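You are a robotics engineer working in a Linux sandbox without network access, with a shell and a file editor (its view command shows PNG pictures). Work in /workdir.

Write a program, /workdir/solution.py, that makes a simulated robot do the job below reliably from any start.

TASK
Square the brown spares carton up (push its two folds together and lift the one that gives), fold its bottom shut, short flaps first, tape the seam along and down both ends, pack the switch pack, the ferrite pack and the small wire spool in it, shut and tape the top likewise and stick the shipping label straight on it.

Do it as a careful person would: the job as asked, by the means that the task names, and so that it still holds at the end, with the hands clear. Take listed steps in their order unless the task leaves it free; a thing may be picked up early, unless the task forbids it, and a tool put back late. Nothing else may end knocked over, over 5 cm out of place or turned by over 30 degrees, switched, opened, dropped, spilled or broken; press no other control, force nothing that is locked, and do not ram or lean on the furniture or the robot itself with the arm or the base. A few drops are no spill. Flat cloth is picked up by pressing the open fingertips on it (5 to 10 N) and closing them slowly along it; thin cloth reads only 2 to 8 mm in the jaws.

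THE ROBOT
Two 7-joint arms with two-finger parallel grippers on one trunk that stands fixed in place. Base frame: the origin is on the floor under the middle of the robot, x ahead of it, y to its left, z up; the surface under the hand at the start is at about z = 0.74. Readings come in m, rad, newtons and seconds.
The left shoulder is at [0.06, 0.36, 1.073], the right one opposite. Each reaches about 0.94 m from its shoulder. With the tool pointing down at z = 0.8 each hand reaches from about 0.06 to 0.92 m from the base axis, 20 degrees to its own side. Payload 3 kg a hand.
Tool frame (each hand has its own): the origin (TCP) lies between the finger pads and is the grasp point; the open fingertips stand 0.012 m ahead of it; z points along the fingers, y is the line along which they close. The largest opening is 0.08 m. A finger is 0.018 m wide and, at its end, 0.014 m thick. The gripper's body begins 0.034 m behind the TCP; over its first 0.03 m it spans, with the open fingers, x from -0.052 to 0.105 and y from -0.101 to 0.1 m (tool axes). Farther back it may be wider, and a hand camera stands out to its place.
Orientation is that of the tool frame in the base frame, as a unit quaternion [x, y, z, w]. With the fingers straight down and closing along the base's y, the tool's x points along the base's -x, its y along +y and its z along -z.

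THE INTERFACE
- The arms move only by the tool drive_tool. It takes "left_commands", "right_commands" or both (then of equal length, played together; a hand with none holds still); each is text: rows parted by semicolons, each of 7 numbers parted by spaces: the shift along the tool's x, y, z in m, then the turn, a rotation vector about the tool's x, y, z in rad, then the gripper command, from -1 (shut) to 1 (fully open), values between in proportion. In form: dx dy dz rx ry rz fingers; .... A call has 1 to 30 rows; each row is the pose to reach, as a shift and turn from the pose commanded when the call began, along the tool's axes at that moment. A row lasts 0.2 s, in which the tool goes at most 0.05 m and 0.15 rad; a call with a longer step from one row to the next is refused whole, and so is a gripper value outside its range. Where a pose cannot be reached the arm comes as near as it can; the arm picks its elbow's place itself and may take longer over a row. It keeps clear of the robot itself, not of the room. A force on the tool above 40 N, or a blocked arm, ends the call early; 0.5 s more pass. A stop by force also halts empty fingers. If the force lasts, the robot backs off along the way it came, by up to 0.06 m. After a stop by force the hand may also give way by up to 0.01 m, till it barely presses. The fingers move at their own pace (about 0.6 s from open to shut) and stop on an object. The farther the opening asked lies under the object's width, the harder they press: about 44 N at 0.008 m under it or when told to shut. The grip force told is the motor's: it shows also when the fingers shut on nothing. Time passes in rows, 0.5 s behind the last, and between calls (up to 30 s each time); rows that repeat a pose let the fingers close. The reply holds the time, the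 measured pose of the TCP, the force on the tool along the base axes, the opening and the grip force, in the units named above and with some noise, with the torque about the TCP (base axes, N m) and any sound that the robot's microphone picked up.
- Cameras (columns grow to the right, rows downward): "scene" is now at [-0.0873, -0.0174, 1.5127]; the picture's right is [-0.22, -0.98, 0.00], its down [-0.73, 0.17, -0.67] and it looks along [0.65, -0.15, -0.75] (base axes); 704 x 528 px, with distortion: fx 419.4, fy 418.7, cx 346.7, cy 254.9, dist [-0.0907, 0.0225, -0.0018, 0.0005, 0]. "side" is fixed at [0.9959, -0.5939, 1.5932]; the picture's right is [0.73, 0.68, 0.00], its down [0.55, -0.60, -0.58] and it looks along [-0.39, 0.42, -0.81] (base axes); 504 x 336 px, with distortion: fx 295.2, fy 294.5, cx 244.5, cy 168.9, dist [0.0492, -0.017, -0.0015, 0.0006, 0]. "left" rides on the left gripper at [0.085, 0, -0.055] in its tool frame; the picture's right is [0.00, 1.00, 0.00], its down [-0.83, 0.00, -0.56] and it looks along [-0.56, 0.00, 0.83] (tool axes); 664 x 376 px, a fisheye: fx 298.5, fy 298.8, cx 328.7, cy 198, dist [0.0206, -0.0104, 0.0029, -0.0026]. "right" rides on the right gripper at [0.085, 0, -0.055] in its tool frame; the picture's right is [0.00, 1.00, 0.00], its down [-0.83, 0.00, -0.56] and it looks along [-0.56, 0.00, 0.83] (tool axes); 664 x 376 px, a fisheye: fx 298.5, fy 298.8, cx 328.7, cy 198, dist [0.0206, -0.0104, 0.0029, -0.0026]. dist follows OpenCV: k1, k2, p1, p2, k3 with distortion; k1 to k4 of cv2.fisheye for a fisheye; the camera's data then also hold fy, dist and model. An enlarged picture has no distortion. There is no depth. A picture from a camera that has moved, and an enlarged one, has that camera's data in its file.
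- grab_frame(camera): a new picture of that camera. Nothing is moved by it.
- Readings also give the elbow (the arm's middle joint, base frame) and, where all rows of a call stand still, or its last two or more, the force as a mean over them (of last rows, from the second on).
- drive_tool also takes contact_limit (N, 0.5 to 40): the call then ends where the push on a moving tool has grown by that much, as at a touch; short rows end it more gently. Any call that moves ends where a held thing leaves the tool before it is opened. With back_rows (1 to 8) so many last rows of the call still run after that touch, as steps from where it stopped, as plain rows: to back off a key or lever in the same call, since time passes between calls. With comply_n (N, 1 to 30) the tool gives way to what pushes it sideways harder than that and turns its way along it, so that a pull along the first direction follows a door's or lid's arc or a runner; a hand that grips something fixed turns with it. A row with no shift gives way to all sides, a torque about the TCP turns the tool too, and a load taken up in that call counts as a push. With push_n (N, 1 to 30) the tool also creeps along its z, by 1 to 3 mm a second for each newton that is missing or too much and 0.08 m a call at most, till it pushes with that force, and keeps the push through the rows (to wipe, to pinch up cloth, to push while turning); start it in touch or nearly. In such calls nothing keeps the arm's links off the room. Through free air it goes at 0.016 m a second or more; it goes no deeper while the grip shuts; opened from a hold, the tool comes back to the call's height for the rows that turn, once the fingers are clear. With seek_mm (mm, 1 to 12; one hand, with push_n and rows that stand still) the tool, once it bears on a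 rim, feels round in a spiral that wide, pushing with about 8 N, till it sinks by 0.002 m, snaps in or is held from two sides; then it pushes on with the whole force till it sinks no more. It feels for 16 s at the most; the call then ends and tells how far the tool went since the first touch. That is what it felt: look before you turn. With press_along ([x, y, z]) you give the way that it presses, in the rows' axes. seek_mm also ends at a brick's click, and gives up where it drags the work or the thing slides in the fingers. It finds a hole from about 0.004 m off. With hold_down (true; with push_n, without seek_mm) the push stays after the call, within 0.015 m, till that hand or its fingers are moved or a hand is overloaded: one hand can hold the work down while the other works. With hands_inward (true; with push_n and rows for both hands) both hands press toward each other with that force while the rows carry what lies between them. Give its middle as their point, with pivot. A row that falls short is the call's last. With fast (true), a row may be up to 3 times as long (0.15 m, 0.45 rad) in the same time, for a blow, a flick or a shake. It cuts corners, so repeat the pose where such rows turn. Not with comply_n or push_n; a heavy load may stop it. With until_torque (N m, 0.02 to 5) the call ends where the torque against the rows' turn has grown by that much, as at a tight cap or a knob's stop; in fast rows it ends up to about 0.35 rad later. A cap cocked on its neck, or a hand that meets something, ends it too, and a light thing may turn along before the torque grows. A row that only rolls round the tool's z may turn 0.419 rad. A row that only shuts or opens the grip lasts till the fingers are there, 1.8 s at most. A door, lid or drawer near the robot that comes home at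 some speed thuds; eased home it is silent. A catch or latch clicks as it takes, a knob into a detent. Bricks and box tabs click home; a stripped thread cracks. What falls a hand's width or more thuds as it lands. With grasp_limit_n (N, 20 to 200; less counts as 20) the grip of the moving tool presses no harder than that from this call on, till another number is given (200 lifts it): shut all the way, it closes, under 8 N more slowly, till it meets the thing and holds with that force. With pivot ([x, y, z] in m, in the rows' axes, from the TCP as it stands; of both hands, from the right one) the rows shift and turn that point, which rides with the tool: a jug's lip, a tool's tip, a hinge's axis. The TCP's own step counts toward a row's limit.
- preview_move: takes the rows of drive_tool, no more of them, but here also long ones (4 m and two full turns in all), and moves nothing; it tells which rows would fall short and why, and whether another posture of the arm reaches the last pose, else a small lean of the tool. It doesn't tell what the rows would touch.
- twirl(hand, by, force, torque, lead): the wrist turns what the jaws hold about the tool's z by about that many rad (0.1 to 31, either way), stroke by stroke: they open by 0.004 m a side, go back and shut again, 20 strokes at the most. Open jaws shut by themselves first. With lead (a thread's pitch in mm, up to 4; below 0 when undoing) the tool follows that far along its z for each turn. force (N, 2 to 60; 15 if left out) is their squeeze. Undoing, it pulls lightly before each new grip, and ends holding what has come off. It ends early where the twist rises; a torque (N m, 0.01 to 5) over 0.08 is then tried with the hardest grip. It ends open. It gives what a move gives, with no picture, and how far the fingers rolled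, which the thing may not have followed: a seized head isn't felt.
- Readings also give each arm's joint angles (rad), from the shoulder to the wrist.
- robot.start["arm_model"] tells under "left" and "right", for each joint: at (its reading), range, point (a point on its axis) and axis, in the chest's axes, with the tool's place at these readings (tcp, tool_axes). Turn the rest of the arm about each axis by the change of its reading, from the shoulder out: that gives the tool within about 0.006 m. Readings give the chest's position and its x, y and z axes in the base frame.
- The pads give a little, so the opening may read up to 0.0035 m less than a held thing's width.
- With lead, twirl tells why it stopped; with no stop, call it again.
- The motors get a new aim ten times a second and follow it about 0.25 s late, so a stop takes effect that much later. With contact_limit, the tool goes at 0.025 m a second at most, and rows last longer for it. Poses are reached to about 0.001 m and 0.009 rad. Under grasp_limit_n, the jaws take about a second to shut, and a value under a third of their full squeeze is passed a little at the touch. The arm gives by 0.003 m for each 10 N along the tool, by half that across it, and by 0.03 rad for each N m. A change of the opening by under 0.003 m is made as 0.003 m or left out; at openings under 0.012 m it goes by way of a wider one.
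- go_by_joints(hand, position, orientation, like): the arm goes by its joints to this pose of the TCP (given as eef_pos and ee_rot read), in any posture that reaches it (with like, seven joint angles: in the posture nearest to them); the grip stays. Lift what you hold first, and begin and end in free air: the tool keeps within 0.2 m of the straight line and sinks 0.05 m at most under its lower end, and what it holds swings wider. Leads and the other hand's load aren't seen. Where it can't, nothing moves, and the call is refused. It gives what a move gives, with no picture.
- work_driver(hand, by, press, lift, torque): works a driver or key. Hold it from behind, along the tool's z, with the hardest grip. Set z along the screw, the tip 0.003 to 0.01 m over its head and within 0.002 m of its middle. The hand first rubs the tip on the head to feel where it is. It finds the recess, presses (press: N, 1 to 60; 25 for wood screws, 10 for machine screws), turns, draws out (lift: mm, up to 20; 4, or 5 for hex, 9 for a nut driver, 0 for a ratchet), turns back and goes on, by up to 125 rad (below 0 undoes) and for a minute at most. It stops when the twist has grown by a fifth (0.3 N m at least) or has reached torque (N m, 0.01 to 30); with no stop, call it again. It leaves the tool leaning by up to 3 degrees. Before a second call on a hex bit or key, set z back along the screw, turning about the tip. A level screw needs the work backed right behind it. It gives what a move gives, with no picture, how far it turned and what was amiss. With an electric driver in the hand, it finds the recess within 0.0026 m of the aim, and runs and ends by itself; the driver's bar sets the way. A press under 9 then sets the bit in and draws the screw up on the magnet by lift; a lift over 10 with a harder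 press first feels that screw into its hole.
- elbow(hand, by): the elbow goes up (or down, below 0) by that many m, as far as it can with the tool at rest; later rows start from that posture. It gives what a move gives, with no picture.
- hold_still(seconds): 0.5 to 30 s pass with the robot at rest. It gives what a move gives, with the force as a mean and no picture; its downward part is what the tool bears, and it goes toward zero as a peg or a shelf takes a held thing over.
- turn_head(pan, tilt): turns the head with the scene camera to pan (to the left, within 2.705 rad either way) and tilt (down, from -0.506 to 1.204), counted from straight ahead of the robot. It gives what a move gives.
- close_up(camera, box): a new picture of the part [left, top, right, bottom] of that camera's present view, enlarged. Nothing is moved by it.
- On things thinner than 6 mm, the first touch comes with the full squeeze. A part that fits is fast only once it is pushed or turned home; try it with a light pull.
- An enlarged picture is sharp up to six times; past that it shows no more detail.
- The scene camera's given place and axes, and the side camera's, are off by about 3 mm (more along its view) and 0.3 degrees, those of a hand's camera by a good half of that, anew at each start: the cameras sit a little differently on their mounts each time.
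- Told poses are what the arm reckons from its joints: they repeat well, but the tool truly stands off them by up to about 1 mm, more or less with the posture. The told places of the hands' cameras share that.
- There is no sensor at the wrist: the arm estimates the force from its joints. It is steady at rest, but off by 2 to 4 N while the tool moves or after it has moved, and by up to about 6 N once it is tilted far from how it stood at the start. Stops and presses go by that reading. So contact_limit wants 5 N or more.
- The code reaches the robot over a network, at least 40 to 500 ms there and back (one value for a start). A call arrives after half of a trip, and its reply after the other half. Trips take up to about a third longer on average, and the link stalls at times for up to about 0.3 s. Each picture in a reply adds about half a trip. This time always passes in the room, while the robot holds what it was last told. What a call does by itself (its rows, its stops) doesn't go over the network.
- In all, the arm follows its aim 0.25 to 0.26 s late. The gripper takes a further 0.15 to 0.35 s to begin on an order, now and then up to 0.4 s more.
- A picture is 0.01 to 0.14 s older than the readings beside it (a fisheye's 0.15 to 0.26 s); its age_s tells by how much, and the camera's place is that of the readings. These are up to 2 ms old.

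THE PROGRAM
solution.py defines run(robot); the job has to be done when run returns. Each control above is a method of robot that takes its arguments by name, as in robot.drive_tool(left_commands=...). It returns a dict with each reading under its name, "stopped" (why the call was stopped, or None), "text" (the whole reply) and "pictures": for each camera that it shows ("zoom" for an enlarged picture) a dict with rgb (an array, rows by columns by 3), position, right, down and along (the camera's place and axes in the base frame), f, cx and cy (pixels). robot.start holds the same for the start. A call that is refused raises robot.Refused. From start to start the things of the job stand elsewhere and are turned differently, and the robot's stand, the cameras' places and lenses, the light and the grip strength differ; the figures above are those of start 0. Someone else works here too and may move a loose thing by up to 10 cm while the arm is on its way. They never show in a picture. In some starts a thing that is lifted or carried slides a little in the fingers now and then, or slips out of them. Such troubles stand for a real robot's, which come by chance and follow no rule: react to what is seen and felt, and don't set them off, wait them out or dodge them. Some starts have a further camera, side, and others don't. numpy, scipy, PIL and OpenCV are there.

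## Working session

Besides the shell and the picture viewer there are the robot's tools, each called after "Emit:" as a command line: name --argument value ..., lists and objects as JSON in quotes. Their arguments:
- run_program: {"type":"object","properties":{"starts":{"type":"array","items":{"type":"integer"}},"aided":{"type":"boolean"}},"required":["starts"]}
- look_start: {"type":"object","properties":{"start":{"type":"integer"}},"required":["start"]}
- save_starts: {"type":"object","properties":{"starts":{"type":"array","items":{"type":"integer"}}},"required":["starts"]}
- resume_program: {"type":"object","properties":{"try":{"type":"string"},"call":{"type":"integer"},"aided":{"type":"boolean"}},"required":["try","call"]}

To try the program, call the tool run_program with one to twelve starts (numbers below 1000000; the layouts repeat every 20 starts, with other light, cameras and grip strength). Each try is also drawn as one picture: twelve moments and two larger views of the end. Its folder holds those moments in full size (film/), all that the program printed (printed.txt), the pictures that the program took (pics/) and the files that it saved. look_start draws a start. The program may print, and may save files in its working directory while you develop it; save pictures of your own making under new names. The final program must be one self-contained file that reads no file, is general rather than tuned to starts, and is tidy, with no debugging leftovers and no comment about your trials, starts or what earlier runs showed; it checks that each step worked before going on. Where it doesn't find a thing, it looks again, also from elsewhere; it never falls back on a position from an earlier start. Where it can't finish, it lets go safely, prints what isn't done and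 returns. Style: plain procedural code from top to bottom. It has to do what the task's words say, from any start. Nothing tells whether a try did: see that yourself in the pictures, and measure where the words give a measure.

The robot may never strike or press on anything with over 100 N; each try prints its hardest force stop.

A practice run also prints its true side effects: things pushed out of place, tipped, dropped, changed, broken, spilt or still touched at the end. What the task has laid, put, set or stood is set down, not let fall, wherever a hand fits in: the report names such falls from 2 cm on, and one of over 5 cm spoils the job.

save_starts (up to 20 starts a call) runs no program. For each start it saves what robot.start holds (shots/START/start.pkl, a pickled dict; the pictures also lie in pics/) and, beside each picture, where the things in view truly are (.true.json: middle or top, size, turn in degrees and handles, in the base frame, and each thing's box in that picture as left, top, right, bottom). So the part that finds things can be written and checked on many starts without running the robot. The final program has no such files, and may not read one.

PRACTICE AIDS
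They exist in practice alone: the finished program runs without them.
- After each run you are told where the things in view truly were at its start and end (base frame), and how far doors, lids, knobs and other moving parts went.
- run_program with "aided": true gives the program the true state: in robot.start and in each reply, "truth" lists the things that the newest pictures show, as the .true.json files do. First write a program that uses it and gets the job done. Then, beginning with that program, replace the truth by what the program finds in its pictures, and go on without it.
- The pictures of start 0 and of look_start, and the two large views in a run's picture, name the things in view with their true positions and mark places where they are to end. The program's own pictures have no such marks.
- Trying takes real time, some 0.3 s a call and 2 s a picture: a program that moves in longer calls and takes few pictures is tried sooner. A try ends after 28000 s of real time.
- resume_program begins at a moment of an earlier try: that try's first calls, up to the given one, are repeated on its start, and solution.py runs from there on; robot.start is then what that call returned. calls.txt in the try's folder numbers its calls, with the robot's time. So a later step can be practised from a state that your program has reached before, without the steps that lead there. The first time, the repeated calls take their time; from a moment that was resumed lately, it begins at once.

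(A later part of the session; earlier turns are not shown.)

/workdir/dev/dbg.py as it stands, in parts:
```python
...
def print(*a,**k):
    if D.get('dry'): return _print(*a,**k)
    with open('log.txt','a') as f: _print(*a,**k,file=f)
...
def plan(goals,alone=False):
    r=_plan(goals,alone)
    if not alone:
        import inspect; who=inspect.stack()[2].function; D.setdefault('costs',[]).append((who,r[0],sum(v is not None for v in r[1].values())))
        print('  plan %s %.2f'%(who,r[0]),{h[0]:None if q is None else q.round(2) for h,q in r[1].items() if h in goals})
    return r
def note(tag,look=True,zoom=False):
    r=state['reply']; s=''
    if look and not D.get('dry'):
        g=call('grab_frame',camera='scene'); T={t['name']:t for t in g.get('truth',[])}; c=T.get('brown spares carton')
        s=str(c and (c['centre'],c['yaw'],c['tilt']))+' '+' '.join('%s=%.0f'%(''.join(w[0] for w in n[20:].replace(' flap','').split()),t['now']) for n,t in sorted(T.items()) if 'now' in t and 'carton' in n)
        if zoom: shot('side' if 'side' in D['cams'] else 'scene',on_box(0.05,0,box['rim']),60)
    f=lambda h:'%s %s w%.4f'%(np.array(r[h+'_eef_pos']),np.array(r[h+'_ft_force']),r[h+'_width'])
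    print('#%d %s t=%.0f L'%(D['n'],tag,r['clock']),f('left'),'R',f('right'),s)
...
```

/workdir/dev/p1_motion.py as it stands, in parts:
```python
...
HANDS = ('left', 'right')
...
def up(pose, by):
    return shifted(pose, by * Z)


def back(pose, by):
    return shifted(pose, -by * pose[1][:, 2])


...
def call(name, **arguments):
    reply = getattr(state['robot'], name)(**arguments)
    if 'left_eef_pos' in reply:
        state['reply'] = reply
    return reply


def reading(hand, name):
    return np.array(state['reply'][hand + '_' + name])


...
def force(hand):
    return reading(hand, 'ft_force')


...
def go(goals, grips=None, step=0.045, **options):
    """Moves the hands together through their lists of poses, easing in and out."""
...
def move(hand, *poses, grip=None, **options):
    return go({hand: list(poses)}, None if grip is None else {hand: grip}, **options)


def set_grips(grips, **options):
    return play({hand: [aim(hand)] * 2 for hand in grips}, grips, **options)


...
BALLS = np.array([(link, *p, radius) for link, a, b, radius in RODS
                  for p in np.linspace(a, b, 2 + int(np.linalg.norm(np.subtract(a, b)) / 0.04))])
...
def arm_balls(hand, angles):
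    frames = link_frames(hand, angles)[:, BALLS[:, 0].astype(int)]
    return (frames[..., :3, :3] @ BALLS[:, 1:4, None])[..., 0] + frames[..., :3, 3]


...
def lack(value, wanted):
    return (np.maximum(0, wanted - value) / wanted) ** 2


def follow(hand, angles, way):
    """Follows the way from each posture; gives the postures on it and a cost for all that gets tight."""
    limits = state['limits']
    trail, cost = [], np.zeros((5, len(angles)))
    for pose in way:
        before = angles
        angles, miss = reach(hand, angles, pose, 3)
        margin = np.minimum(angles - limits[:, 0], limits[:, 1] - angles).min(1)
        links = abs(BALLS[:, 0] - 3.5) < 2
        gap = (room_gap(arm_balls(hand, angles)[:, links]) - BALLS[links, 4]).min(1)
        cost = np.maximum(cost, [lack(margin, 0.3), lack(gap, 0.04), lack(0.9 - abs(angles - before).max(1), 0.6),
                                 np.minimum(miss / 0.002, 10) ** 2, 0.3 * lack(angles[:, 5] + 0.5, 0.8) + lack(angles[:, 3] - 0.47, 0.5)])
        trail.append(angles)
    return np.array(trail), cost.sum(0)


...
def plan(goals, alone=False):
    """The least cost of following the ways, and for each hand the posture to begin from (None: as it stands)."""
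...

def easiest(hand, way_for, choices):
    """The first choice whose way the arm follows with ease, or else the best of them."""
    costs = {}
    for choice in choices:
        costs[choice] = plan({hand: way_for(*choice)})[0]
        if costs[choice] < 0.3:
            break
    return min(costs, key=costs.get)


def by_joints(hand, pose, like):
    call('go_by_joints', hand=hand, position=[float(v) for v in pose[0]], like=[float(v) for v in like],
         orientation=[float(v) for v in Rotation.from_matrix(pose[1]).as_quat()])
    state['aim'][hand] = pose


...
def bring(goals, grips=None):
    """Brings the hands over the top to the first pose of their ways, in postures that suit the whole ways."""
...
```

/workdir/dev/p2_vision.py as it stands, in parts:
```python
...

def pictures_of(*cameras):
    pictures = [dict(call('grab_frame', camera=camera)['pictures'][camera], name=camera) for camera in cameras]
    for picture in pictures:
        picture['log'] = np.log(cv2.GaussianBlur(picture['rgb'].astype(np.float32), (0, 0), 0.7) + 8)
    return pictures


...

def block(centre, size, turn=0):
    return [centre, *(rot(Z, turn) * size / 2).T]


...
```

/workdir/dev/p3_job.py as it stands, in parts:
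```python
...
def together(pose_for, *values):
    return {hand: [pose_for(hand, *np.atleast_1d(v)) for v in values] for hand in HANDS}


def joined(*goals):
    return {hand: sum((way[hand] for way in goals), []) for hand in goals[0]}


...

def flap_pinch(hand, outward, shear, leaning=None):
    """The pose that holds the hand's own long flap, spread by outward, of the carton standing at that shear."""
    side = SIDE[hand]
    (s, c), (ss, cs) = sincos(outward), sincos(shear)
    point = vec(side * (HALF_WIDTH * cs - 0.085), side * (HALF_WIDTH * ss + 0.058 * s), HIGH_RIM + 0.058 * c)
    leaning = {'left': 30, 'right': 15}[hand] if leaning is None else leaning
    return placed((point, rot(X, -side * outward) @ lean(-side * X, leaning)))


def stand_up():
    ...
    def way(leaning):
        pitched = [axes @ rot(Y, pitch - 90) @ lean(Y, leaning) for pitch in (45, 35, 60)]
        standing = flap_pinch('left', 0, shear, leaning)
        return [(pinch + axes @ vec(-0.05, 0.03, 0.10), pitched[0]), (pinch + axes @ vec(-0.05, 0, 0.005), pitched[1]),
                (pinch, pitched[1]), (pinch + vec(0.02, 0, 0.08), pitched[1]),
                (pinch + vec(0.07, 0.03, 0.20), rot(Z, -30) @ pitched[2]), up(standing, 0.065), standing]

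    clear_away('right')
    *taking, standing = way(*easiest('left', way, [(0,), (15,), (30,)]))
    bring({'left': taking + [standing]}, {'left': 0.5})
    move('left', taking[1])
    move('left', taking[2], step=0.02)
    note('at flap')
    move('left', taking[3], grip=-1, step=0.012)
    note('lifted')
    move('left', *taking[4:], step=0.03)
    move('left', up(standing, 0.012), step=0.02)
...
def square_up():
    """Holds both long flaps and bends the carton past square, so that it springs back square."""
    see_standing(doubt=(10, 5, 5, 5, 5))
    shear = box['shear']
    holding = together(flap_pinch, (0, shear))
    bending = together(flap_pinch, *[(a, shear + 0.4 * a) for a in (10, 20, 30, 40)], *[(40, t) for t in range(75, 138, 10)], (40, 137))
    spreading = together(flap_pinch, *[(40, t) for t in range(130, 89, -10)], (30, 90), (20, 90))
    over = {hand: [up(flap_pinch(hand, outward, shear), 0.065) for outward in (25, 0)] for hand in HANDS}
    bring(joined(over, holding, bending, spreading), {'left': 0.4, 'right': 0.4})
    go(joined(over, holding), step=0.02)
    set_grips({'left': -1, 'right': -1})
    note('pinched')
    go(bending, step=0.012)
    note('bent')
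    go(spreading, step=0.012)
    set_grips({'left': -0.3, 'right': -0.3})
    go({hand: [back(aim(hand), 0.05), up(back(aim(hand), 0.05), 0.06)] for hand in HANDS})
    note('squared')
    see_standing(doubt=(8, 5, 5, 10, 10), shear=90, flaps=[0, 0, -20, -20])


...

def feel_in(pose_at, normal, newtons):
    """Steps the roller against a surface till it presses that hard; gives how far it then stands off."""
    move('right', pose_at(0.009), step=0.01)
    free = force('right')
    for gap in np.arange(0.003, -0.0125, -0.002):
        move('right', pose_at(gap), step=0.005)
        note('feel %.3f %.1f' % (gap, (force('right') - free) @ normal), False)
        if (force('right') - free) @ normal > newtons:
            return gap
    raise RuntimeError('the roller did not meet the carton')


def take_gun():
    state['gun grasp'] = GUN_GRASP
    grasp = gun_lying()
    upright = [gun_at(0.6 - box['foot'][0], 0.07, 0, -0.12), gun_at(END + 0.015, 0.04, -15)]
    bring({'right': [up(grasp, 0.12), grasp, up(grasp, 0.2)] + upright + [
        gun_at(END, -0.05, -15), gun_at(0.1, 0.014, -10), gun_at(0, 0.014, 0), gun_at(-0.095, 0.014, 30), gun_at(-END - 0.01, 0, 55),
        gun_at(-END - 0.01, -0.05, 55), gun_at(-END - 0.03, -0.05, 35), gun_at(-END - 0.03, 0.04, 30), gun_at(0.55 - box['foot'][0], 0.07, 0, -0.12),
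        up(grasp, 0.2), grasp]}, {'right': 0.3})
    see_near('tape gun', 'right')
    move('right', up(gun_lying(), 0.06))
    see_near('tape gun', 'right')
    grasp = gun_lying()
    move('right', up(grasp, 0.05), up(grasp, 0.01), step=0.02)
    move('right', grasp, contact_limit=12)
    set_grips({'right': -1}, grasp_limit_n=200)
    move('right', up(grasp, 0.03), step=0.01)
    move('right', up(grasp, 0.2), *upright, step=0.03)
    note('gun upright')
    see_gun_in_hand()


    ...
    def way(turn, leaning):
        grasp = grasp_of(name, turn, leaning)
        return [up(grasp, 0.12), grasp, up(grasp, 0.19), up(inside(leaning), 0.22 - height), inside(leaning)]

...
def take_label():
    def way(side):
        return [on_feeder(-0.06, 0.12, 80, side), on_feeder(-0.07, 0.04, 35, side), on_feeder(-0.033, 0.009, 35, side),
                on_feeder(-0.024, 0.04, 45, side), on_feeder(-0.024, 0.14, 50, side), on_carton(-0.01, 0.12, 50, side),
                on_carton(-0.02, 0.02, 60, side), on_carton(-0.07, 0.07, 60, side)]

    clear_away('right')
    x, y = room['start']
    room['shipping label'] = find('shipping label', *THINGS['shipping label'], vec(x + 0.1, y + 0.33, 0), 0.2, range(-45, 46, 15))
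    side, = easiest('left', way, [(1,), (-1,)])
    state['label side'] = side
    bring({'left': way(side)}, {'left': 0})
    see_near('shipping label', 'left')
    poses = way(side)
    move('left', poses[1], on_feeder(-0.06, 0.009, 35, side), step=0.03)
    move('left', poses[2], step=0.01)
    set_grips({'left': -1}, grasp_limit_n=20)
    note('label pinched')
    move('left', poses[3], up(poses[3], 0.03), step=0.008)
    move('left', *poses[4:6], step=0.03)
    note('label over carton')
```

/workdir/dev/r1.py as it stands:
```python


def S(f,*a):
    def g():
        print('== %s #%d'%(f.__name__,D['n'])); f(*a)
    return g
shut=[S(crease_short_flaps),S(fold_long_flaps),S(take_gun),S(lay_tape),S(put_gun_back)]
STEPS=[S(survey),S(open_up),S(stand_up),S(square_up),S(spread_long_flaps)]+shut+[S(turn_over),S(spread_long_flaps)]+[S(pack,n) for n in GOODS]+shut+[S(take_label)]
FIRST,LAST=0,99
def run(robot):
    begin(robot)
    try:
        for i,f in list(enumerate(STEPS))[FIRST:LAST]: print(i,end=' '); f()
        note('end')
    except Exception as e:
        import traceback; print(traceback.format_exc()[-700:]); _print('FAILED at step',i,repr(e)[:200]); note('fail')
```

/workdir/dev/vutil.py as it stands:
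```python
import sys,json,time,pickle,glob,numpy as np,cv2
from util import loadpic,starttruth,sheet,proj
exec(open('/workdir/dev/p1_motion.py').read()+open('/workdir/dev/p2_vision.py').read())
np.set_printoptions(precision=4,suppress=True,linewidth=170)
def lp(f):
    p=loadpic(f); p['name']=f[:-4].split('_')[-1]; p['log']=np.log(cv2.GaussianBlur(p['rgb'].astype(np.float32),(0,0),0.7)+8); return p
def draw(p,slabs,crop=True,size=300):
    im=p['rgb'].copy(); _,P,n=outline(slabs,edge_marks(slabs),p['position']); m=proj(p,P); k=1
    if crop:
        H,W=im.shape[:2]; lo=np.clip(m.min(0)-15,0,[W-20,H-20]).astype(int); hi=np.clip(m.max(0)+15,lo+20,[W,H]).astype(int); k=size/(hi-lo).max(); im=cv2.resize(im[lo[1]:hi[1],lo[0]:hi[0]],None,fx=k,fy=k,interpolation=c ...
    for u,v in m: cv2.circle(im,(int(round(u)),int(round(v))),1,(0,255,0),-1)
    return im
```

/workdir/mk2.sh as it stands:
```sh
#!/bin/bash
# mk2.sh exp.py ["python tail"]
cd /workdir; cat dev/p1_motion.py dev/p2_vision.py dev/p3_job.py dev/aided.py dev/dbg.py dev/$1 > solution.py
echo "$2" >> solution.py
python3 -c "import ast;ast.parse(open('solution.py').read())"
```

Emit:
run_program --starts '[21,32,36]' --aided true

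```text
start 21: the program ran to its end; ended at 260 s after 113 calls; force stops 0; side effects: spares carton back bottom is still touched; spares carton front bottom is still touched; picture: runs/062_start21/film.png
truly, at the start (base frame, m): brown spares carton middle [0.511, -0.291, 0.742], turned -93.0 degrees; switch pack middle [0.402, -0.052, 0.757], turned 120.0 degrees; brown spares carton inside top [0.472, -0.289, 0.818], turned -93.0 degrees; ferrite pack middle [0.552, -0.056, 0.756], turned 134.0 degrees; small wire spool middle [0.427, 0.105, 0.756], turned 120.0 degrees; shipping label middle [0.596, 0.088, 0.815], turned -87.0 degrees; brown spares carton front bottom flap middle [0.427, -0.286, 0.742], turned to 0.0 degrees (shut 90.0, open 0.0); brown spares carton back bottom flap middle [0.419, -0.436, 0.751], turned to 0.0 degrees (shut 90.0, open 0.0); brown spares carton back wall middle [0.503, -0.441, 0.751], turned to 178.0 degrees (shut 90.0, open 0.0); brown spares carton left bottom flap middle [0.433, -0.252, 0.748], turned to 0.0 degrees (shut 90.0, open 0.0); brown spares carton left wall middle [0.513, -0.256, 0.748], turned to 2.0 degrees (shut 90.0, open 0.0); brown spares carton right bottom flap middle [0.421, -0.471, 0.744], turned to -0.0 degrees (shut 90.0, open 0.0); brown spares carton front top flap middle [0.595, -0.296, 0.742], turned to 0.0 degrees (shut 90.0, open 0.0); brown spares carton back top flap middle [0.586, -0.445, 0.751], turned to 0.0 degrees (shut 90.0, open 0.0); brown spares carton left top flap middle [0.593, -0.26, 0.748], turned to 0.0 degrees (shut 90.0, open 0.0); label feeder middle [0.628, 0.09, 0.777], turned -87.0 degrees
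truly, at the end (base frame, m): brown spares carton middle [0.555, -0.345, 0.861], turned 19.0 degrees; switch pack middle [0.402, -0.052, 0.757], turned 120.0 degrees; brown spares carton inside top [0.53, -0.273, 0.901], turned 19.0 degrees; ferrite pack middle [0.558, -0.047, 0.756], turned 135.0 degrees; small wire spool middle [0.427, 0.105, 0.756], turned 120.0 degrees; shipping label middle [0.596, 0.088, 0.815], turned -87.0 degrees; brown spares carton left bottom flap middle [0.463, -0.298, 0.903], turned to 89.7 degrees (shut 90.0, open 0.0); brown spares carton front bottom flap middle [0.543, -0.309, 0.907], turned to 90.0 degrees (shut 90.0, open 0.0); brown spares carton back bottom flap middle [0.521, -0.235, 0.907], turned to 90.0 degrees (shut 90.0, open 0.0); brown spares carton left wall middle [0.426, -0.309, 0.861], turned to 88.2 degrees (shut 90.0, open 0.0); brown spares carton back wall middle [0.509, -0.199, 0.861], turned to 91.8 degrees (shut 90.0, open 0.0); brown spares carton right bottom flap middle [0.601, -0.247, 0.903], turned to 89.7 degrees (shut 90.0, open 0.0); brown spares carton left top flap middle [0.426, -0.309, 0.782], turned to -1.3 degrees (shut 90.0, open 0.0); brown spares carton right wall middle [0.637, -0.235, 0.861], turned to 88.2 degrees (shut 90.0, open 0.0); brown spares carton front top flap middle [0.555, -0.344, 0.778], turned to 2.6 degrees (shut 90.0, open 0.0); brown spares carton back top flap middle [0.509, -0.2, 0.778], turned to 2.3 degrees (shut 90.0, open 0.0)
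truly, parts that move: brown spares carton front bottom flap turns from 90 (shut) to 0 (open) degrees: 0 at the start, -102.8 to 90.3 on the way, 90 at the end; brown spares carton back bottom flap turns from 90 (shut) to 0 (open) degrees: 0 at the start, -103.5 to 90.2 on the way, 90 at the end; brown spares carton back wall turns from 90 (shut) to 0 (open) degrees: 178 at the start, 45 to 178 on the way, 91.8 at the end; brown spares carton left bottom flap turns from 90 (shut) to 0 (open) degrees: 0 at the start, 0 to 90 on the way, 89.7 at the end; brown spares carton left wall turns from 90 (shut) to 0 (open) degrees: 2 at the start, 2 to 135 on the way, 88.2 at the end; brown spares carton right bottom flap turns from 90 (shut) to 0 (open) degrees: -0 at the start, -0 to 90 on the way, 89.7 at the end; brown spares carton front top flap turns from 90 (shut) to 0 (open) degrees: 0 at the start, -1.9 to 3.5 on the way, 2.6 at the end; brown spares carton back top flap turns from 90 (shut) to 0 (open) degrees: 0 at the start, -0.7 to 4.1 on the way, 2.3 at the end
FAILED at step 6 RuntimeError('the carton was not seen standing')

start 32: the program ran to its end; ended at 238 s after 120 calls; force stops 0; side effects: spares carton back bottom is still touched; spares carton front bottom is still touched; spares gun is still touched; picture: runs/062_start32/film.png
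truly, at the start (base frame, m): brown spares carton middle [0.669, -0.155, 0.742], turned -84.0 degrees; switch pack middle [0.562, 0.087, 0.757], turned 10.0 degrees; brown spares carton inside top [0.629, -0.159, 0.818], turned -84.0 degrees; ferrite pack middle [0.691, 0.113, 0.756], turned 161.0 degrees; small wire spool middle [0.618, 0.224, 0.756], turned 91.0 degrees; shipping label middle [0.771, 0.24, 0.815], turned -97.0 degrees; brown spares carton front bottom flap middle [0.585, -0.163, 0.742], turned to 0.0 degrees (shut 90.0, open 0.0); brown spares carton back bottom flap middle [0.6, -0.312, 0.751], turned to 0.0 degrees (shut 90.0, open 0.0); brown spares carton left bottom flap middle [0.586, -0.128, 0.748], turned to 0.0 degrees (shut 90.0, open 0.0); brown spares carton back wall middle [0.684, -0.304, 0.751], turned to 178.0 degrees (shut 90.0, open 0.0); brown spares carton left wall middle [0.665, -0.12, 0.748], turned to 2.0 degrees (shut 90.0, open 0.0); brown spares carton left top flap middle [0.745, -0.112, 0.748], turned to 0.0 degrees (shut 90.0, open 0.0); brown spares carton front top flap middle [0.752, -0.147, 0.742], turned to 0.0 degrees (shut 90.0, open 0.0); brown spares carton back top flap middle [0.767, -0.296, 0.751], turned to 0.0 degrees (shut 90.0, open 0.0); label feeder middle [0.804, 0.236, 0.777], turned -97.0 degrees; red tape gun middle [0.693, -0.533, 0.769], turned 16.0 degrees
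truly, at the end (base frame, m): brown spares carton middle [0.602, -0.302, 0.861], turned 2.0 degrees; switch pack middle [0.562, 0.087, 0.757], turned 10.0 degrees; brown spares carton inside top [0.599, -0.226, 0.901], turned 2.0 degrees; ferrite pack middle [0.691, 0.113, 0.756], turned 161.0 degrees; small wire spool middle [0.618, 0.224, 0.756], turned 91.0 degrees; shipping label middle [0.771, 0.24, 0.815], turned -97.0 degrees; brown spares carton left bottom flap middle [0.527, -0.229, 0.903], turned to 89.7 degrees (shut 90.0, open 0.0); brown spares carton front bottom flap middle [0.601, -0.264, 0.907], turned to 89.9 degrees (shut 90.0, open 0.0); brown spares carton back bottom flap middle [0.6, -0.187, 0.907], turned to 90.0 degrees (shut 90.0, open 0.0); red tape gun middle [0.806, -0.217, 0.982], turned 175.0 degrees; brown spares carton left wall middle [0.489, -0.23, 0.861], turned to 89.1 degrees (shut 90.0, open 0.0); brown spares carton back wall middle [0.599, -0.149, 0.861], turned to 90.9 degrees (shut 90.0, open 0.0); brown spares carton right bottom flap middle [0.674, -0.222, 0.903], turned to 89.7 degrees (shut 90.0, open 0.0); brown spares carton left top flap middle [0.488, -0.23, 0.782], turned to -1.3 degrees (shut 90.0, open 0.0); brown spares carton right wall middle [0.712, -0.221, 0.861], turned to 89.1 degrees (shut 90.0, open 0.0); brown spares carton front top flap middle [0.602, -0.301, 0.778], turned to 2.0 degrees (shut 90.0, open 0.0)
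truly, parts that move: brown spares carton front bottom flap turns from 90 (shut) to 0 (open) degrees: 0 at the start, -103.3 to 90.3 on the way, 89.9 at the end; brown spares carton back bottom flap turns from 90 (shut) to 0 (open) degrees: 0 at the start, -104.1 to 90.3 on the way, 90 at the end; brown spares carton left bottom flap turns from 90 (shut) to 0 (open) degrees: 0 at the start, 0 to 90 on the way, 89.7 at the end; brown spares carton back wall turns from 90 (shut) to 0 (open) degrees: 178 at the start, 45 to 178 on the way, 90.9 at the end; brown spares carton left wall turns from 90 (shut) to 0 (open) degrees: 2 at the start, 2 to 135 on the way, 89.1 at the end; brown spares carton left top flap turns from 90 (shut) to 0 (open) degrees: 0 at the start, -1.4 to 0 on the way, -1.3 at the end; brown spares carton front top flap turns from 90 (shut) to 0 (open) degrees: 0 at the start, -2.6 to 2.4 on the way, 2 at the end; brown spares carton back top flap turns from 90 (shut) to 0 (open) degrees: 0 at the start, -0.6 to 4.6 on the way, 2.9 at the end
FAILED at step 8 RuntimeError('the roller did not meet the carton')

start 36: the program ran to its end; ended at 100 s after 55 calls; force stops 0; side effects: none; picture: runs/062_start36/film.png
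truly, at the start (base frame, m): brown spares carton middle [0.479, -0.062, 0.742], turned -93.0 degrees; switch pack middle [0.417, 0.214, 0.757], turned -89.0 degrees; brown spares carton inside top [0.44, -0.059, 0.818], turned -93.0 degrees; ferrite pack middle [0.513, 0.177, 0.756], turned -108.0 degrees; small wire spool middle [0.454, 0.323, 0.756], turned 88.0 degrees; shipping label middle [0.605, 0.289, 0.815], turned -95.0 degrees; brown spares carton back wall middle [0.472, -0.211, 0.751], turned to 178.0 degrees (shut 90.0, open 0.0); brown spares carton back top flap middle [0.555, -0.216, 0.751], turned to 0.0 degrees (shut 90.0, open 0.0); brown spares carton front top flap middle [0.563, -0.066, 0.742], turned to 0.0 degrees (shut 90.0, open 0.0); brown spares carton left wall middle [0.481, -0.026, 0.748], turned to 2.0 degrees (shut 90.0, open 0.0); brown spares carton left top flap middle [0.561, -0.031, 0.748], turned to 0.0 degrees (shut 90.0, open 0.0); brown spares carton back bottom flap middle [0.388, -0.207, 0.751], turned to 0.0 degrees (shut 90.0, open 0.0); brown spares carton front bottom flap middle [0.396, -0.057, 0.742], turned to 0.0 degrees (shut 90.0, open 0.0); brown spares carton left bottom flap middle [0.401, -0.022, 0.748], turned to 0.0 degrees (shut 90.0, open 0.0); label feeder middle [0.638, 0.286, 0.777], turned -95.0 degrees; red tape gun middle [0.55, -0.449, 0.769], turned 13.0 degrees
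truly, at the end (base frame, m): brown spares carton middle [0.543, -0.203, 0.861], turned 22.0 degrees; switch pack middle [0.417, 0.214, 0.757], turned -89.0 degrees; brown spares carton inside top [0.514, -0.132, 0.901], turned 22.0 degrees; ferrite pack middle [0.513, 0.177, 0.756], turned -108.0 degrees; small wire spool middle [0.454, 0.323, 0.756], turned 88.0 degrees; shipping label middle [0.605, 0.289, 0.815], turned -95.0 degrees; brown spares carton back bottom flap middle [0.48, -0.049, 0.943], turned to -19.8 degrees (shut 90.0, open 0.0); brown spares carton left bottom flap middle [0.41, -0.173, 0.941], turned to 0.0 degrees (shut 90.0, open 0.0); brown spares carton front bottom flap middle [0.548, -0.215, 0.943], turned to -19.6 degrees (shut 90.0, open 0.0); brown spares carton right bottom flap middle [0.618, -0.091, 0.941], turned to -0.0 degrees (shut 90.0, open 0.0); brown spares carton back wall middle [0.485, -0.061, 0.861], turned to 89.5 degrees (shut 90.0, open 0.0); brown spares carton left wall middle [0.41, -0.173, 0.861], turned to 90.5 degrees (shut 90.0, open 0.0); brown spares carton right wall middle [0.618, -0.091, 0.861], turned to 90.5 degrees (shut 90.0, open 0.0); brown spares carton left top flap middle [0.409, -0.174, 0.782], turned to -1.3 degrees (shut 90.0, open 0.0); brown spares carton back top flap middle [0.485, -0.061, 0.778], turned to 0.4 degrees (shut 90.0, open 0.0); brown spares carton front top flap middle [0.543, -0.203, 0.778], turned to 0.6 degrees (shut 90.0, open 0.0)
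truly, parts that move: brown spares carton back wall turns from 90 (shut) to 0 (open) degrees: 178 at the start, 45 to 178 on the way, 89.5 at the end; brown spares carton back top flap turns from 90 (shut) to 0 (open) degrees: 0 at the start, -0.5 to 0.5 on the way, 0.4 at the end; brown spares carton front top flap turns from 90 (shut) to 0 (open) degrees: 0 at the start, -0.9 to 2.5 on the way, 0.6 at the end; brown spares carton left wall turns from 90 (shut) to 0 (open) degrees: 2 at the start, 2 to 135 on the way, 90.5 at the end; brown spares carton left top flap turns from 90 (shut) to 0 (open) degrees: 0 at the start, -1.4 to 0 on the way, -1.3 at the end; brown spares carton back bottom flap turns from 90 (shut) to 0 (open) degrees: 0 at the start, -39.8 to 0 on the way, -19.8 at the end; brown spares carton front bottom flap turns from 90 (shut) to 0 (open) degrees: 0 at the start, -39.6 to 0 on the way, -19.6 at the end; brown spares carton left bottom flap turns from 90 (shut) to 0 (open) degrees: 0 at the start, 0 to 0 on the way, 0 at the end
FAILED at step 3 RuntimeError('a move ended early (out of reach)')
```

```bash
cd /workdir && cat > tl.sh <<'E'
#!/bin/bash
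# tl.sh run n : tail of a dev log
grep -v "^  File\|^    [a-z~ ]\|^  ~\|^Trace" /workdir/runs/$1/log.txt | cut -c1-${3:-215} | tail -${2:-14}
E
chmod +x tl.sh; for s in 21 32 36; do echo "--- $s"; ./tl.sh 062_start$s 18; done; tail -5 runs/062_start36/joints.txt; ls runs/062_start21/pics | tail -6
```

```text
--- 21
  plan spread_long_flaps 0.06 {'l': None, 'r': None}
  plan see_standing 0.06 {'l': None, 'r': None}
  see#78 standing_carton lrs q0.77 (0.531 -0.275) 20 87 3 0 -54 -54 ERR 1.1 -2.0 -0.1 1.1 2.9 0.3 -0.7 -0.8
5 == crease_short_flaps #78
  plan crease_short_flaps 0.12 {'l': None, 'r': None}
  plan see_standing 0.14 {'l': array([ 0.56, -0.56, -0.33,  2.33, -0.18,  1.35, -0.91]), 'r': None}
  see#89 standing_carton lrs q0.84 (0.537 -0.275) 19 87 50 47 -53 -53 ERR 1.4 -1.9 0.2 0.6 5.0 1.0 -0.4 -0.1
6 == fold_long_flaps #89
  plan fold_long_flaps 0.34 {'l': array([-0.89, -0.77,  0.53,  2.51,  1.13,  1.57, -1.9 ]), 'r': None}
#95 short flaps held t=216 L [ 0.4326 -0.0979  1.0258] [0.2 0.3 1.7] w0.0794 R [ 0.5833 -0.3019  0.9097] [-1.7 -0.5 15.8] w0.0599 ([0.555, -0.347, 0.861], 19.0, 90) bb=-53 bt=1 bw=93 fb=-53 ft=0 lb=85 lw=87 rb=85 rt
#99 left flap t=228 L [ 0.4836 -0.2452  0.9295] [ 2.4 -1.8  6.2] w0.0794 R [ 0.5833 -0.3015  0.9064] [-0.8  0.5  6.8] w0.0600 ([0.555, -0.344, 0.861], 19.0, 90) bb=82 bt=4 bw=92 fb=-56 ft=-2 lb=89 lw=88 rb=89 rt=1 r
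#104 right flap t=244 L [ 0.4839 -0.2451  0.9298] [ 2.  -1.2  6.5] w0.0794 R [ 0.5853 -0.2937  0.9253] [-2.3  1.2  7.2] w0.0638 ([0.555, -0.345, 0.861], 19.0, 90) bb=82 bt=3 bw=92 fb=89 ft=2 lb=90 lw=88 rb=90 rt=1 r
#109 taken over t=255 L [ 0.4923 -0.2883  0.9242] [-1.3 -0.6  8.6] w0.0796 R [ 0.6024 -0.3431  1.021 ] [-0.8 -0.3 -0.4] w0.0640 ([0.556, -0.345, 0.861], 19.0, 90) bb=90 bt=2 bw=92 fb=90 ft=3 lb=90 lt=-1 lw=88 rb=90 
  plan see_standing 0.04 {'r': None}
  see#112 standing_carton rs q0.47 (0.532 -0.273) 19 88 88 88 88 88 ERR 0.2 -1.6 -0.4 -0.1 -1.7 -1.7 -1.7 -2.3
RuntimeError: the carton was not seen standing

#113 fail t=258 L [ 0.4922 -0.2881  0.9242] [-1.4 -0.8  8.7] w0.0796 R [ 0.5759 -0.3879  1.0964] [-0.6  1.4 -1.6] w0.0800 ([0.555, -0.345, 0.861], 19.0, 90) bb=90 bt=2 bw=92 fb=90 ft=3 lb=90 lt=-1 lw=88 rb=90 rw=88
--- 32
7 == take_gun #97
  plan take_gun 0.48 {'r': None}
  see#99 tape gun r q0.98 (0.692 -0.534) 16 ERR -0.8 -0.9 -0.2
  see#101 tape gun r q0.85 (0.695 -0.533) 16 ERR 1.7 -0.3 -0.2
#108 gun upright t=223 L [ 0.5583 -0.2261  0.9243] [-0.7  0.   9.3] w0.0796 R [ 0.8244 -0.2067  1.1228] [ 0.5 -3.2 -3.3] w0.0220 ([0.603, -0.302, 0.861], 2.0, 90) bb=90 bt=3 bw=91 fb=90 lb=90 lt=-1 lw=89 rb=90 rw=89
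  tilt [-0.4249 -0.0259  0.0004 -0.0011]
8 == lay_tape #109
#112 feel 0.003 0.2 t=229 L [ 0.5583 -0.2261  0.9243] [-0.8  0.   9. ] w0.0796 R [ 0.8123 -0.2053  1.0322] [ 0.5 -3.1 -4.2] w0.0220 
#113 feel 0.001 -0.2 t=230 L [ 0.5583 -0.2261  0.9243] [-0.7 -0.3  8.9] w0.0796 R [ 0.8103 -0.2053  1.0324] [ 0.1 -2.3 -3.6] w0.0220 
#114 feel -0.001 -0.3 t=231 L [ 0.5583 -0.2261  0.9243] [-0.6 -0.3  9. ] w0.0796 R [ 0.8084 -0.2062  1.0325] [ 0.  -2.4 -3.9] w0.0220 
#115 feel -0.003 -0.2 t=233 L [ 0.5583 -0.2261  0.9243] [-0.7 -0.2  9. ] w0.0796 R [ 0.8065 -0.2061  1.0325] [ 0.1 -3.1 -3.6] w0.0220 
#116 feel -0.005 3.1 t=234 L [ 0.5583 -0.2261  0.9243] [-0.7 -0.2  9. ] w0.0796 R [ 0.8046 -0.2063  1.033 ] [ 3.4 -2.4 -4. ] w0.0220 
#117 feel -0.007 3.8 t=235 L [ 0.5582 -0.2261  0.9243] [-1.  -0.1  9.1] w0.0796 R [ 0.8032 -0.2065  1.033 ] [ 4.1 -2.7 -3.1] w0.0220 
#118 feel -0.009 3.4 t=237 L [ 0.5581 -0.2261  0.9243] [-1.2 -0.1  9.2] w0.0796 R [ 0.8012 -0.2064  1.0324] [ 3.7 -2.9 -3.6] w0.0220 
#119 feel -0.011 4.2 t=238 L [ 0.558  -0.2265  0.9243] [-3.7  0.1  8.9] w0.0796 R [ 0.7998 -0.2063  1.0321] [ 4.5 -3.8 -4.2] w0.0222 
RuntimeError: the roller did not meet the carton

#120 fail t=238 L [ 0.558  -0.2265  0.9243] [-3.7  0.1  8.9] w0.0796 R [ 0.7998 -0.2063  1.0321] [ 4.5 -3.8 -4.2] w0.0222 ([0.602, -0.302, 0.861], 2.0, 90) bb=90 bw=91 fb=90 ft=2 lb=90 lt=-1 lw=89 rb=90 rw=89
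--- 36
  plan stand_up 1.11 {'l': array([-0.63, -1.11,  0.6 ,  2.78,  1.27,  0.94, -2.46])}
  plan stand_up 1.99 {'l': array([-0.69, -1.  ,  0.49,  2.75,  1.36,  1.17, -2.65])}
  plan stand_up 0.56 {'l': array([-0.42, -1.05,  0.61,  2.82,  0.9 ,  0.59, -2.08])}
#29 at flap t=53 L [ 0.3754 -0.0978  0.8287] [0.7 0.  0.2] w0.0599 R [ 0.4001 -0.5998  1.1501] [-1.   1.3  1. ] w0.0792 None bb=0 bt=0 bw=147 fb=0 ft=0 lb=0 lt=0 lw=33 rb=-0 rt=-0 rw=33
#31 lifted t=55 L [ 0.3956 -0.0981  0.909 ] [0.9 0.6 0.4] w0.0033 R [ 0.4    -0.5998  1.1501] [-0.9  2.1  1.1] w0.0792 None bb=-6 bt=-0 bw=158 fb=0 ft=2 lb=0 lt=-1 lw=22 rb=-0 rt=1 rw=22
#34 hanging t=62 L [ 0.4705 -0.0986  0.9769] [-1.5  0.6  0.5] w0.0033 R [ 0.4    -0.5999  1.1501] [-0.5  0.   0.4] w0.0792 ([0.483, -0.202, 0.863], 22.0, 87) bb=-3 bt=-0 bw=138 fb=0 ft=1 lb=0 lt=-1 lw=42 rb=-0 rw=42
#38 standing t=67 L [ 0.47   -0.0985  1.0351] [-1.7  0.1 -1.9] w0.0525 R [ 0.4    -0.5998  1.1501] [-0.4  0.2 -0.6] w0.0792 ([0.478, -0.2, 0.861], 22.0, 90) bb=-0 bt=-0 bw=141 fb=0 ft=1 lb=0 lt=-1 lw=39 rb=-0 rw=39
3 == square_up #38
  plan see_standing 0.00 {'l': None, 'r': None}
  see#42 standing_carton lrs q0.85 (0.513 -0.132) 22 39 2 -0 0 -0 ERR -1.2 1.4 -0.2 0.4 1.8 -0.3 0.9 -0.4
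  plan square_up 0.89 {'l': array([ 2.34,  1.21, -2.43,  2.71,  1.17,  1.09, -0.16]), 'r': array([-1.69,  0.83,  2.06,  2.08, -0.24,  1.72, -2.98])}
#49 pinched t=90 L [ 0.4718 -0.097   0.965 ] [ 2.1  0.7 -0.1] w0.0033 R [ 0.5547 -0.1676  0.9649] [-1.   1.8  0.6] w0.0033 ([0.477, -0.198, 0.861], 22.0, 90) bb=-0 bt=-0 bw=142 fb=-0 ft=1 lb=0 lt=-1 lw=38 rb=-0 rw=3
#51 bent t=95 L [ 0.3513 -0.0992  0.9522] [9.6 2.9 4.5] w0.0033 R [ 0.675  -0.1622  0.952 ] [-10.8  -2.    4.2] w0.0033 ([0.584, -0.161, 0.861], 23.0, 90) bb=-40 bw=45 fb=-40 ft=-1 lb=0 lt=-1 lw=135 rb=-0 rt=1 rw=13
   >>#54 ['left hand out of reach, approached as far as the arm can: row 2 (row 2: joint 5, 6 at its end (1 is at the shoulder); short by 0.024 m and 0.017 rad)']
%d'%(f.__name__,D['n'])); f(*a)
RuntimeError: a move ended early (out of reach)

#55 fail t=100 L [ 0.3823 -0.07    0.9835] [ 2.4 -1.1 -2.9] w0.0281 R [ 0.6461 -0.1999  1.0084] [-1.5  0.8 -0.7] w0.0281 ([0.543, -0.203, 0.861], 22.0, 90) bb=-20 bt=0 bw=90 fb=-20 ft=1 lb=0 lt=-1 lw=90 rb=-0 rw=90
(51, 'grab_frame', 94.9, [2.365, 0.674, -1.068, 2.264, 1.977, -0.173, 0.112], [-0.625, 1.169, 1.23, 1.377, -0.37, 1.511, -3.112])
(52, 'drive_tool', 98.0, [1.669, 0.487, -0.585, 1.873, 2.623, -0.576, -1.08], [-0.757, 0.911, 1.244, 1.705, -0.499, 1.4, -2.957])
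(53, 'drive_tool', 99.3, [1.649, 0.482, -0.567, 1.871, 2.628, -0.572, -1.098], [-0.763, 0.908, 1.248, 1.714, -0.503, 1.388, -2.958])
(54, 'drive_tool', 100.3, [1.883, 0.487, -0.846, 1.887, 2.848, -0.572, -1.286], [-0.74, 0.885, 1.269, 1.59, -0.469, 1.503, -2.983])
(55, 'grab_frame', 100.3, [1.883, 0.487, -0.846, 1.887, 2.848, -0.572, -1.286], [-0.74, 0.885, 1.269, 1.59, -0.469, 1.503, -2.983])
134_right.json
134_right.png
135_scene.json
135_scene.png
136_scene.json
136_scene.png
```

```bash
cd /workdir && python3 - <<'E'
p='dev/p2_vision.py'; s=open(p).read()
old=s[s.index("def pictures_of("):s.index("def block(")]
new='''def pixels(picture, points):
    """The columns and rows in which the points show; far outside for points out of view."""
    x, y, z = np.moveaxis((points - picture['position']) @ np.array([picture[k] for k in ('right', 'down', 'along')]).T, -1, 0)
    off = np.hypot(x, y) + 1e-9
    angle, k = np.arctan2(off, z), picture['dist']
    if picture['model'] == 'fisheye':
        scale = angle * np.polyval([*k[::-1], 1], angle ** 2) / off
        x, y, shown = x * scale, y * scale, angle < 1.08
    else:
        x, y, shown = x / z, y / z, angle < 1
        r2 = x * x + y * y
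        scale = np.polyval([k[4], k[1], k[0], 1], r2)
        x, y = x * scale + 2 * k[2] * x * y + k[3] * (r2 + 2 * x * x), y * scale + k[2] * (r2 + 2 * y * y) + 2 * k[3] * x * y
    return np.float32(np.where(shown, [picture['cx'] + picture['f'] * x, picture['cy'] + picture['fy'] * y], -9999))


def pictures_of(*cameras):
    """New pictures, each with the logarithm of its colours; that is NaN where an arm is in the way."""
    pictures = [dict(call('grab_frame', camera=camera)['pictures'][camera], name=camera) for camera in cameras]
    for picture in pictures:
        picture['log'] = np.log(cv2.GaussianBlur(picture['rgb'].astype(np.float32), (0, 0), 0.7) + 8)
        for hand in set(HANDS) - {picture['name']}:
            centres = arm_balls(hand, reading(hand, 'joint angles')[None])[0]
            sizes = picture['f'] * BALLS[:, 4] / np.linalg.norm(centres - picture['position'], axis=1)
            for (column, row), size in zip(pixels(picture, centres).T, sizes):
                cv2.circle(picture['log'], (int(column), int(row)), int(size), [np.nan] * 3, -1)
    return pictures


def tint_at(picture, colour, points):
    """How strongly the picture shows the colour at the points; NaN where it does not show them."""
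    return cv2.remap(picture['log'] @ np.float32(colour), *pixels(picture, points), cv2.INTER_LINEAR, borderValue=np.nan)


'''
s=s.replace(old,new); open(p,'w').write(s)

p='dev/p1_motion.py'; s=open(p).read()
s=s.replace("cost = np.maximum(cost, [lack(margin, 0.3), lack(gap, 0.04),","cost = np.maximum(cost, [lack(margin, 0.3) + 4 * lack(margin, 0.15), lack(gap, 0.04),")
old=s[s.index("def easiest("):s.index("def by_joints(")]
new='''def easiest(goals_for, choices):
    """The first choice whose ways the arms follow with ease, or else the best of them."""
    costs = {}
    for choice in choices:
        costs[choice] = plan(goals_for(*choice))[0]
        if costs[choice] < 0.5:
            break
    return min(costs, key=costs.get)


'''
s=s.replace(old,new); open(p,'w').write(s)

p='dev/p3_job.py'; s=open(p).read()
s=s.replace("way(*easiest('left', way, [(0,), (15,), (30,)]))","way(*easiest(lambda leaning: {'left': way(leaning)}, [(0,), (15,), (30,)]))")
s=s.replace("easiest('left', way, [(1,), (-1,)])","easiest(lambda side: {'left': way(side)}, [(1,), (-1,)])")
s=s.replace("def flap_pinch(hand, outward, shear, leaning=None):","def flap_pinch(hand, outward, shear, leaning):").replace("    leaning = {'left': 30, 'right': 15}[hand] if leaning is None else leaning\n","")
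old=s[s.index("    holding = together(flap_pinch"):s.index("    note('squared')")]
new='''
    def parts(*leanings):
        def at(hand, outward, angle, away=0.0, lift=0.0):
            return up(back(flap_pinch(hand, outward, angle, leanings[hand == 'right']), away), lift)

        return (together(at, (25, shear, 0, 0.065), (0, shear, 0, 0.065), (0, shear)),
                together(at, *[(a, shear + 0.4 * a) for a in (10, 20, 30, 40)], *[(40, t) for t in range(75, 138, 10)], (40, 137)),
                together(at, *[(40, t) for t in range(130, 89, -10)], (30, 90), (20, 90)),
                together(at, (20, 90, 0.05), (20, 90, 0.05, 0.05)))

    coming, bending, easing, leaving = parts(*easiest(lambda *c: joined(*parts(*c)), [(30, 15), (15, 15), (15, 30), (0, 30), (30, 0)]))
    bring(joined(coming, bending, easing, leaving), {'left': 0.4, 'right': 0.4})
    go(coming, step=0.02)
    set_grips({'left': -1, 'right': -1})
    note('pinched')
    go(bending, step=0.012)
    note('bent')
    go(easing, step=0.012)
    set_grips({'left': -0.3, 'right': -0.3})
    go(leaving, slack=0.1)
'''
s=s.replace(old,new)
old=s[s.index("def feel_in("):s.index("def take_gun(")]
new='''def feel_in(pose_at, normal, newtons):
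    """Steps the roller against a surface till it presses that hard or is well in; gives how far it then stands off."""
    move('right', pose_at(0.009), step=0.01)
    free = force('right')
    for gap in np.arange(0.002, -0.0105, -0.002):
        move('right', pose_at(gap), step=0.005)
        note('feel %.3f %.1f' % (gap, (force('right') - free) @ normal), False)
        if (force('right') - free) @ normal > newtons:
            break
    return gap


'''
s=s.replace(old,new)
open(p,'w').write(s)
p='dev/dbg.py'; s=open(p).read()
s=s.replace("who=inspect.stack()[2].function; D.setdefault('costs',[]).append((who,r[0],sum(v is not None for v in r[1].values())))","who=inspect.stack()[2].function; e=inspect.stack()[1].function=='easiest'\n        if not e: D.setdefault('costs',[]).append((who,r[0],sum(v is not None for v in r[1].values())))")
s=s.replace("print('  plan %s %.2f'%(who,r[0]),{h[0]:None if q is None else q.round(2) for h,q in r[1].items() if h in goals})","if r[0]>0.3 or e: print('  plan%s %s %.2f'%('?'*e,who,r[0]),'' if e else {h[0]:None if q is None else q.round(2) for h,q in r[1].items() if h in goals})")
open(p,'w').write(s)
E
cd dev; export OMP_NUM_THREADS=1; python3 dry2.py 16 | grep "square\|^1\|^  *[a-z_/]*:"; python3 dry2.py 19 | grep "square\|label\|^1\|^  *[a-z_/]*:"; python3 - <<'E'
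from vutil import *
import numpy as np
im=np.zeros((10,10,3),np.float32); cv2.circle(im,(5,5),2,[np.nan]*3,-1); print(np.isnan(im).sum()); cv2.circle(im,(-9999,-9999),200,[np.nan]*3,-1); print(np.isnan(im).sum())
E
```

```text
== square_up #26
  plan? square_up 0.62 
  plan? square_up 1.62 
  plan? square_up 0.47 
  plan square_up 0.47 {'l': None, 'r': array([-1.52,  0.63,  1.87,  1.91, -0.14,  1.96, -3.09])}
16 [0.479, -0.062] t=711 take_labe=5.2* jumps 22 
     take_labe:l5=-0.021
== square_up #26
  plan? square_up 0.43 
  plan square_up 0.43 {'l': None, 'r': array([-1.5 ,  1.12,  2.05,  2.06, -0.43,  1.82, -2.75])}
== take_label #220
  plan? take_label 0.68 
  plan? take_label 89.40 
  plan take_label 0.68 {'l': None}
19 [0.476, -0.219] t=710 turn_over=1.6* jumps 19 
     square_up/b:gap=0.018 turn_over:l5=0.079
39
39
```

```bash
cd /workdir && ./mk2.sh r1.py
```

```text
(no output)
```

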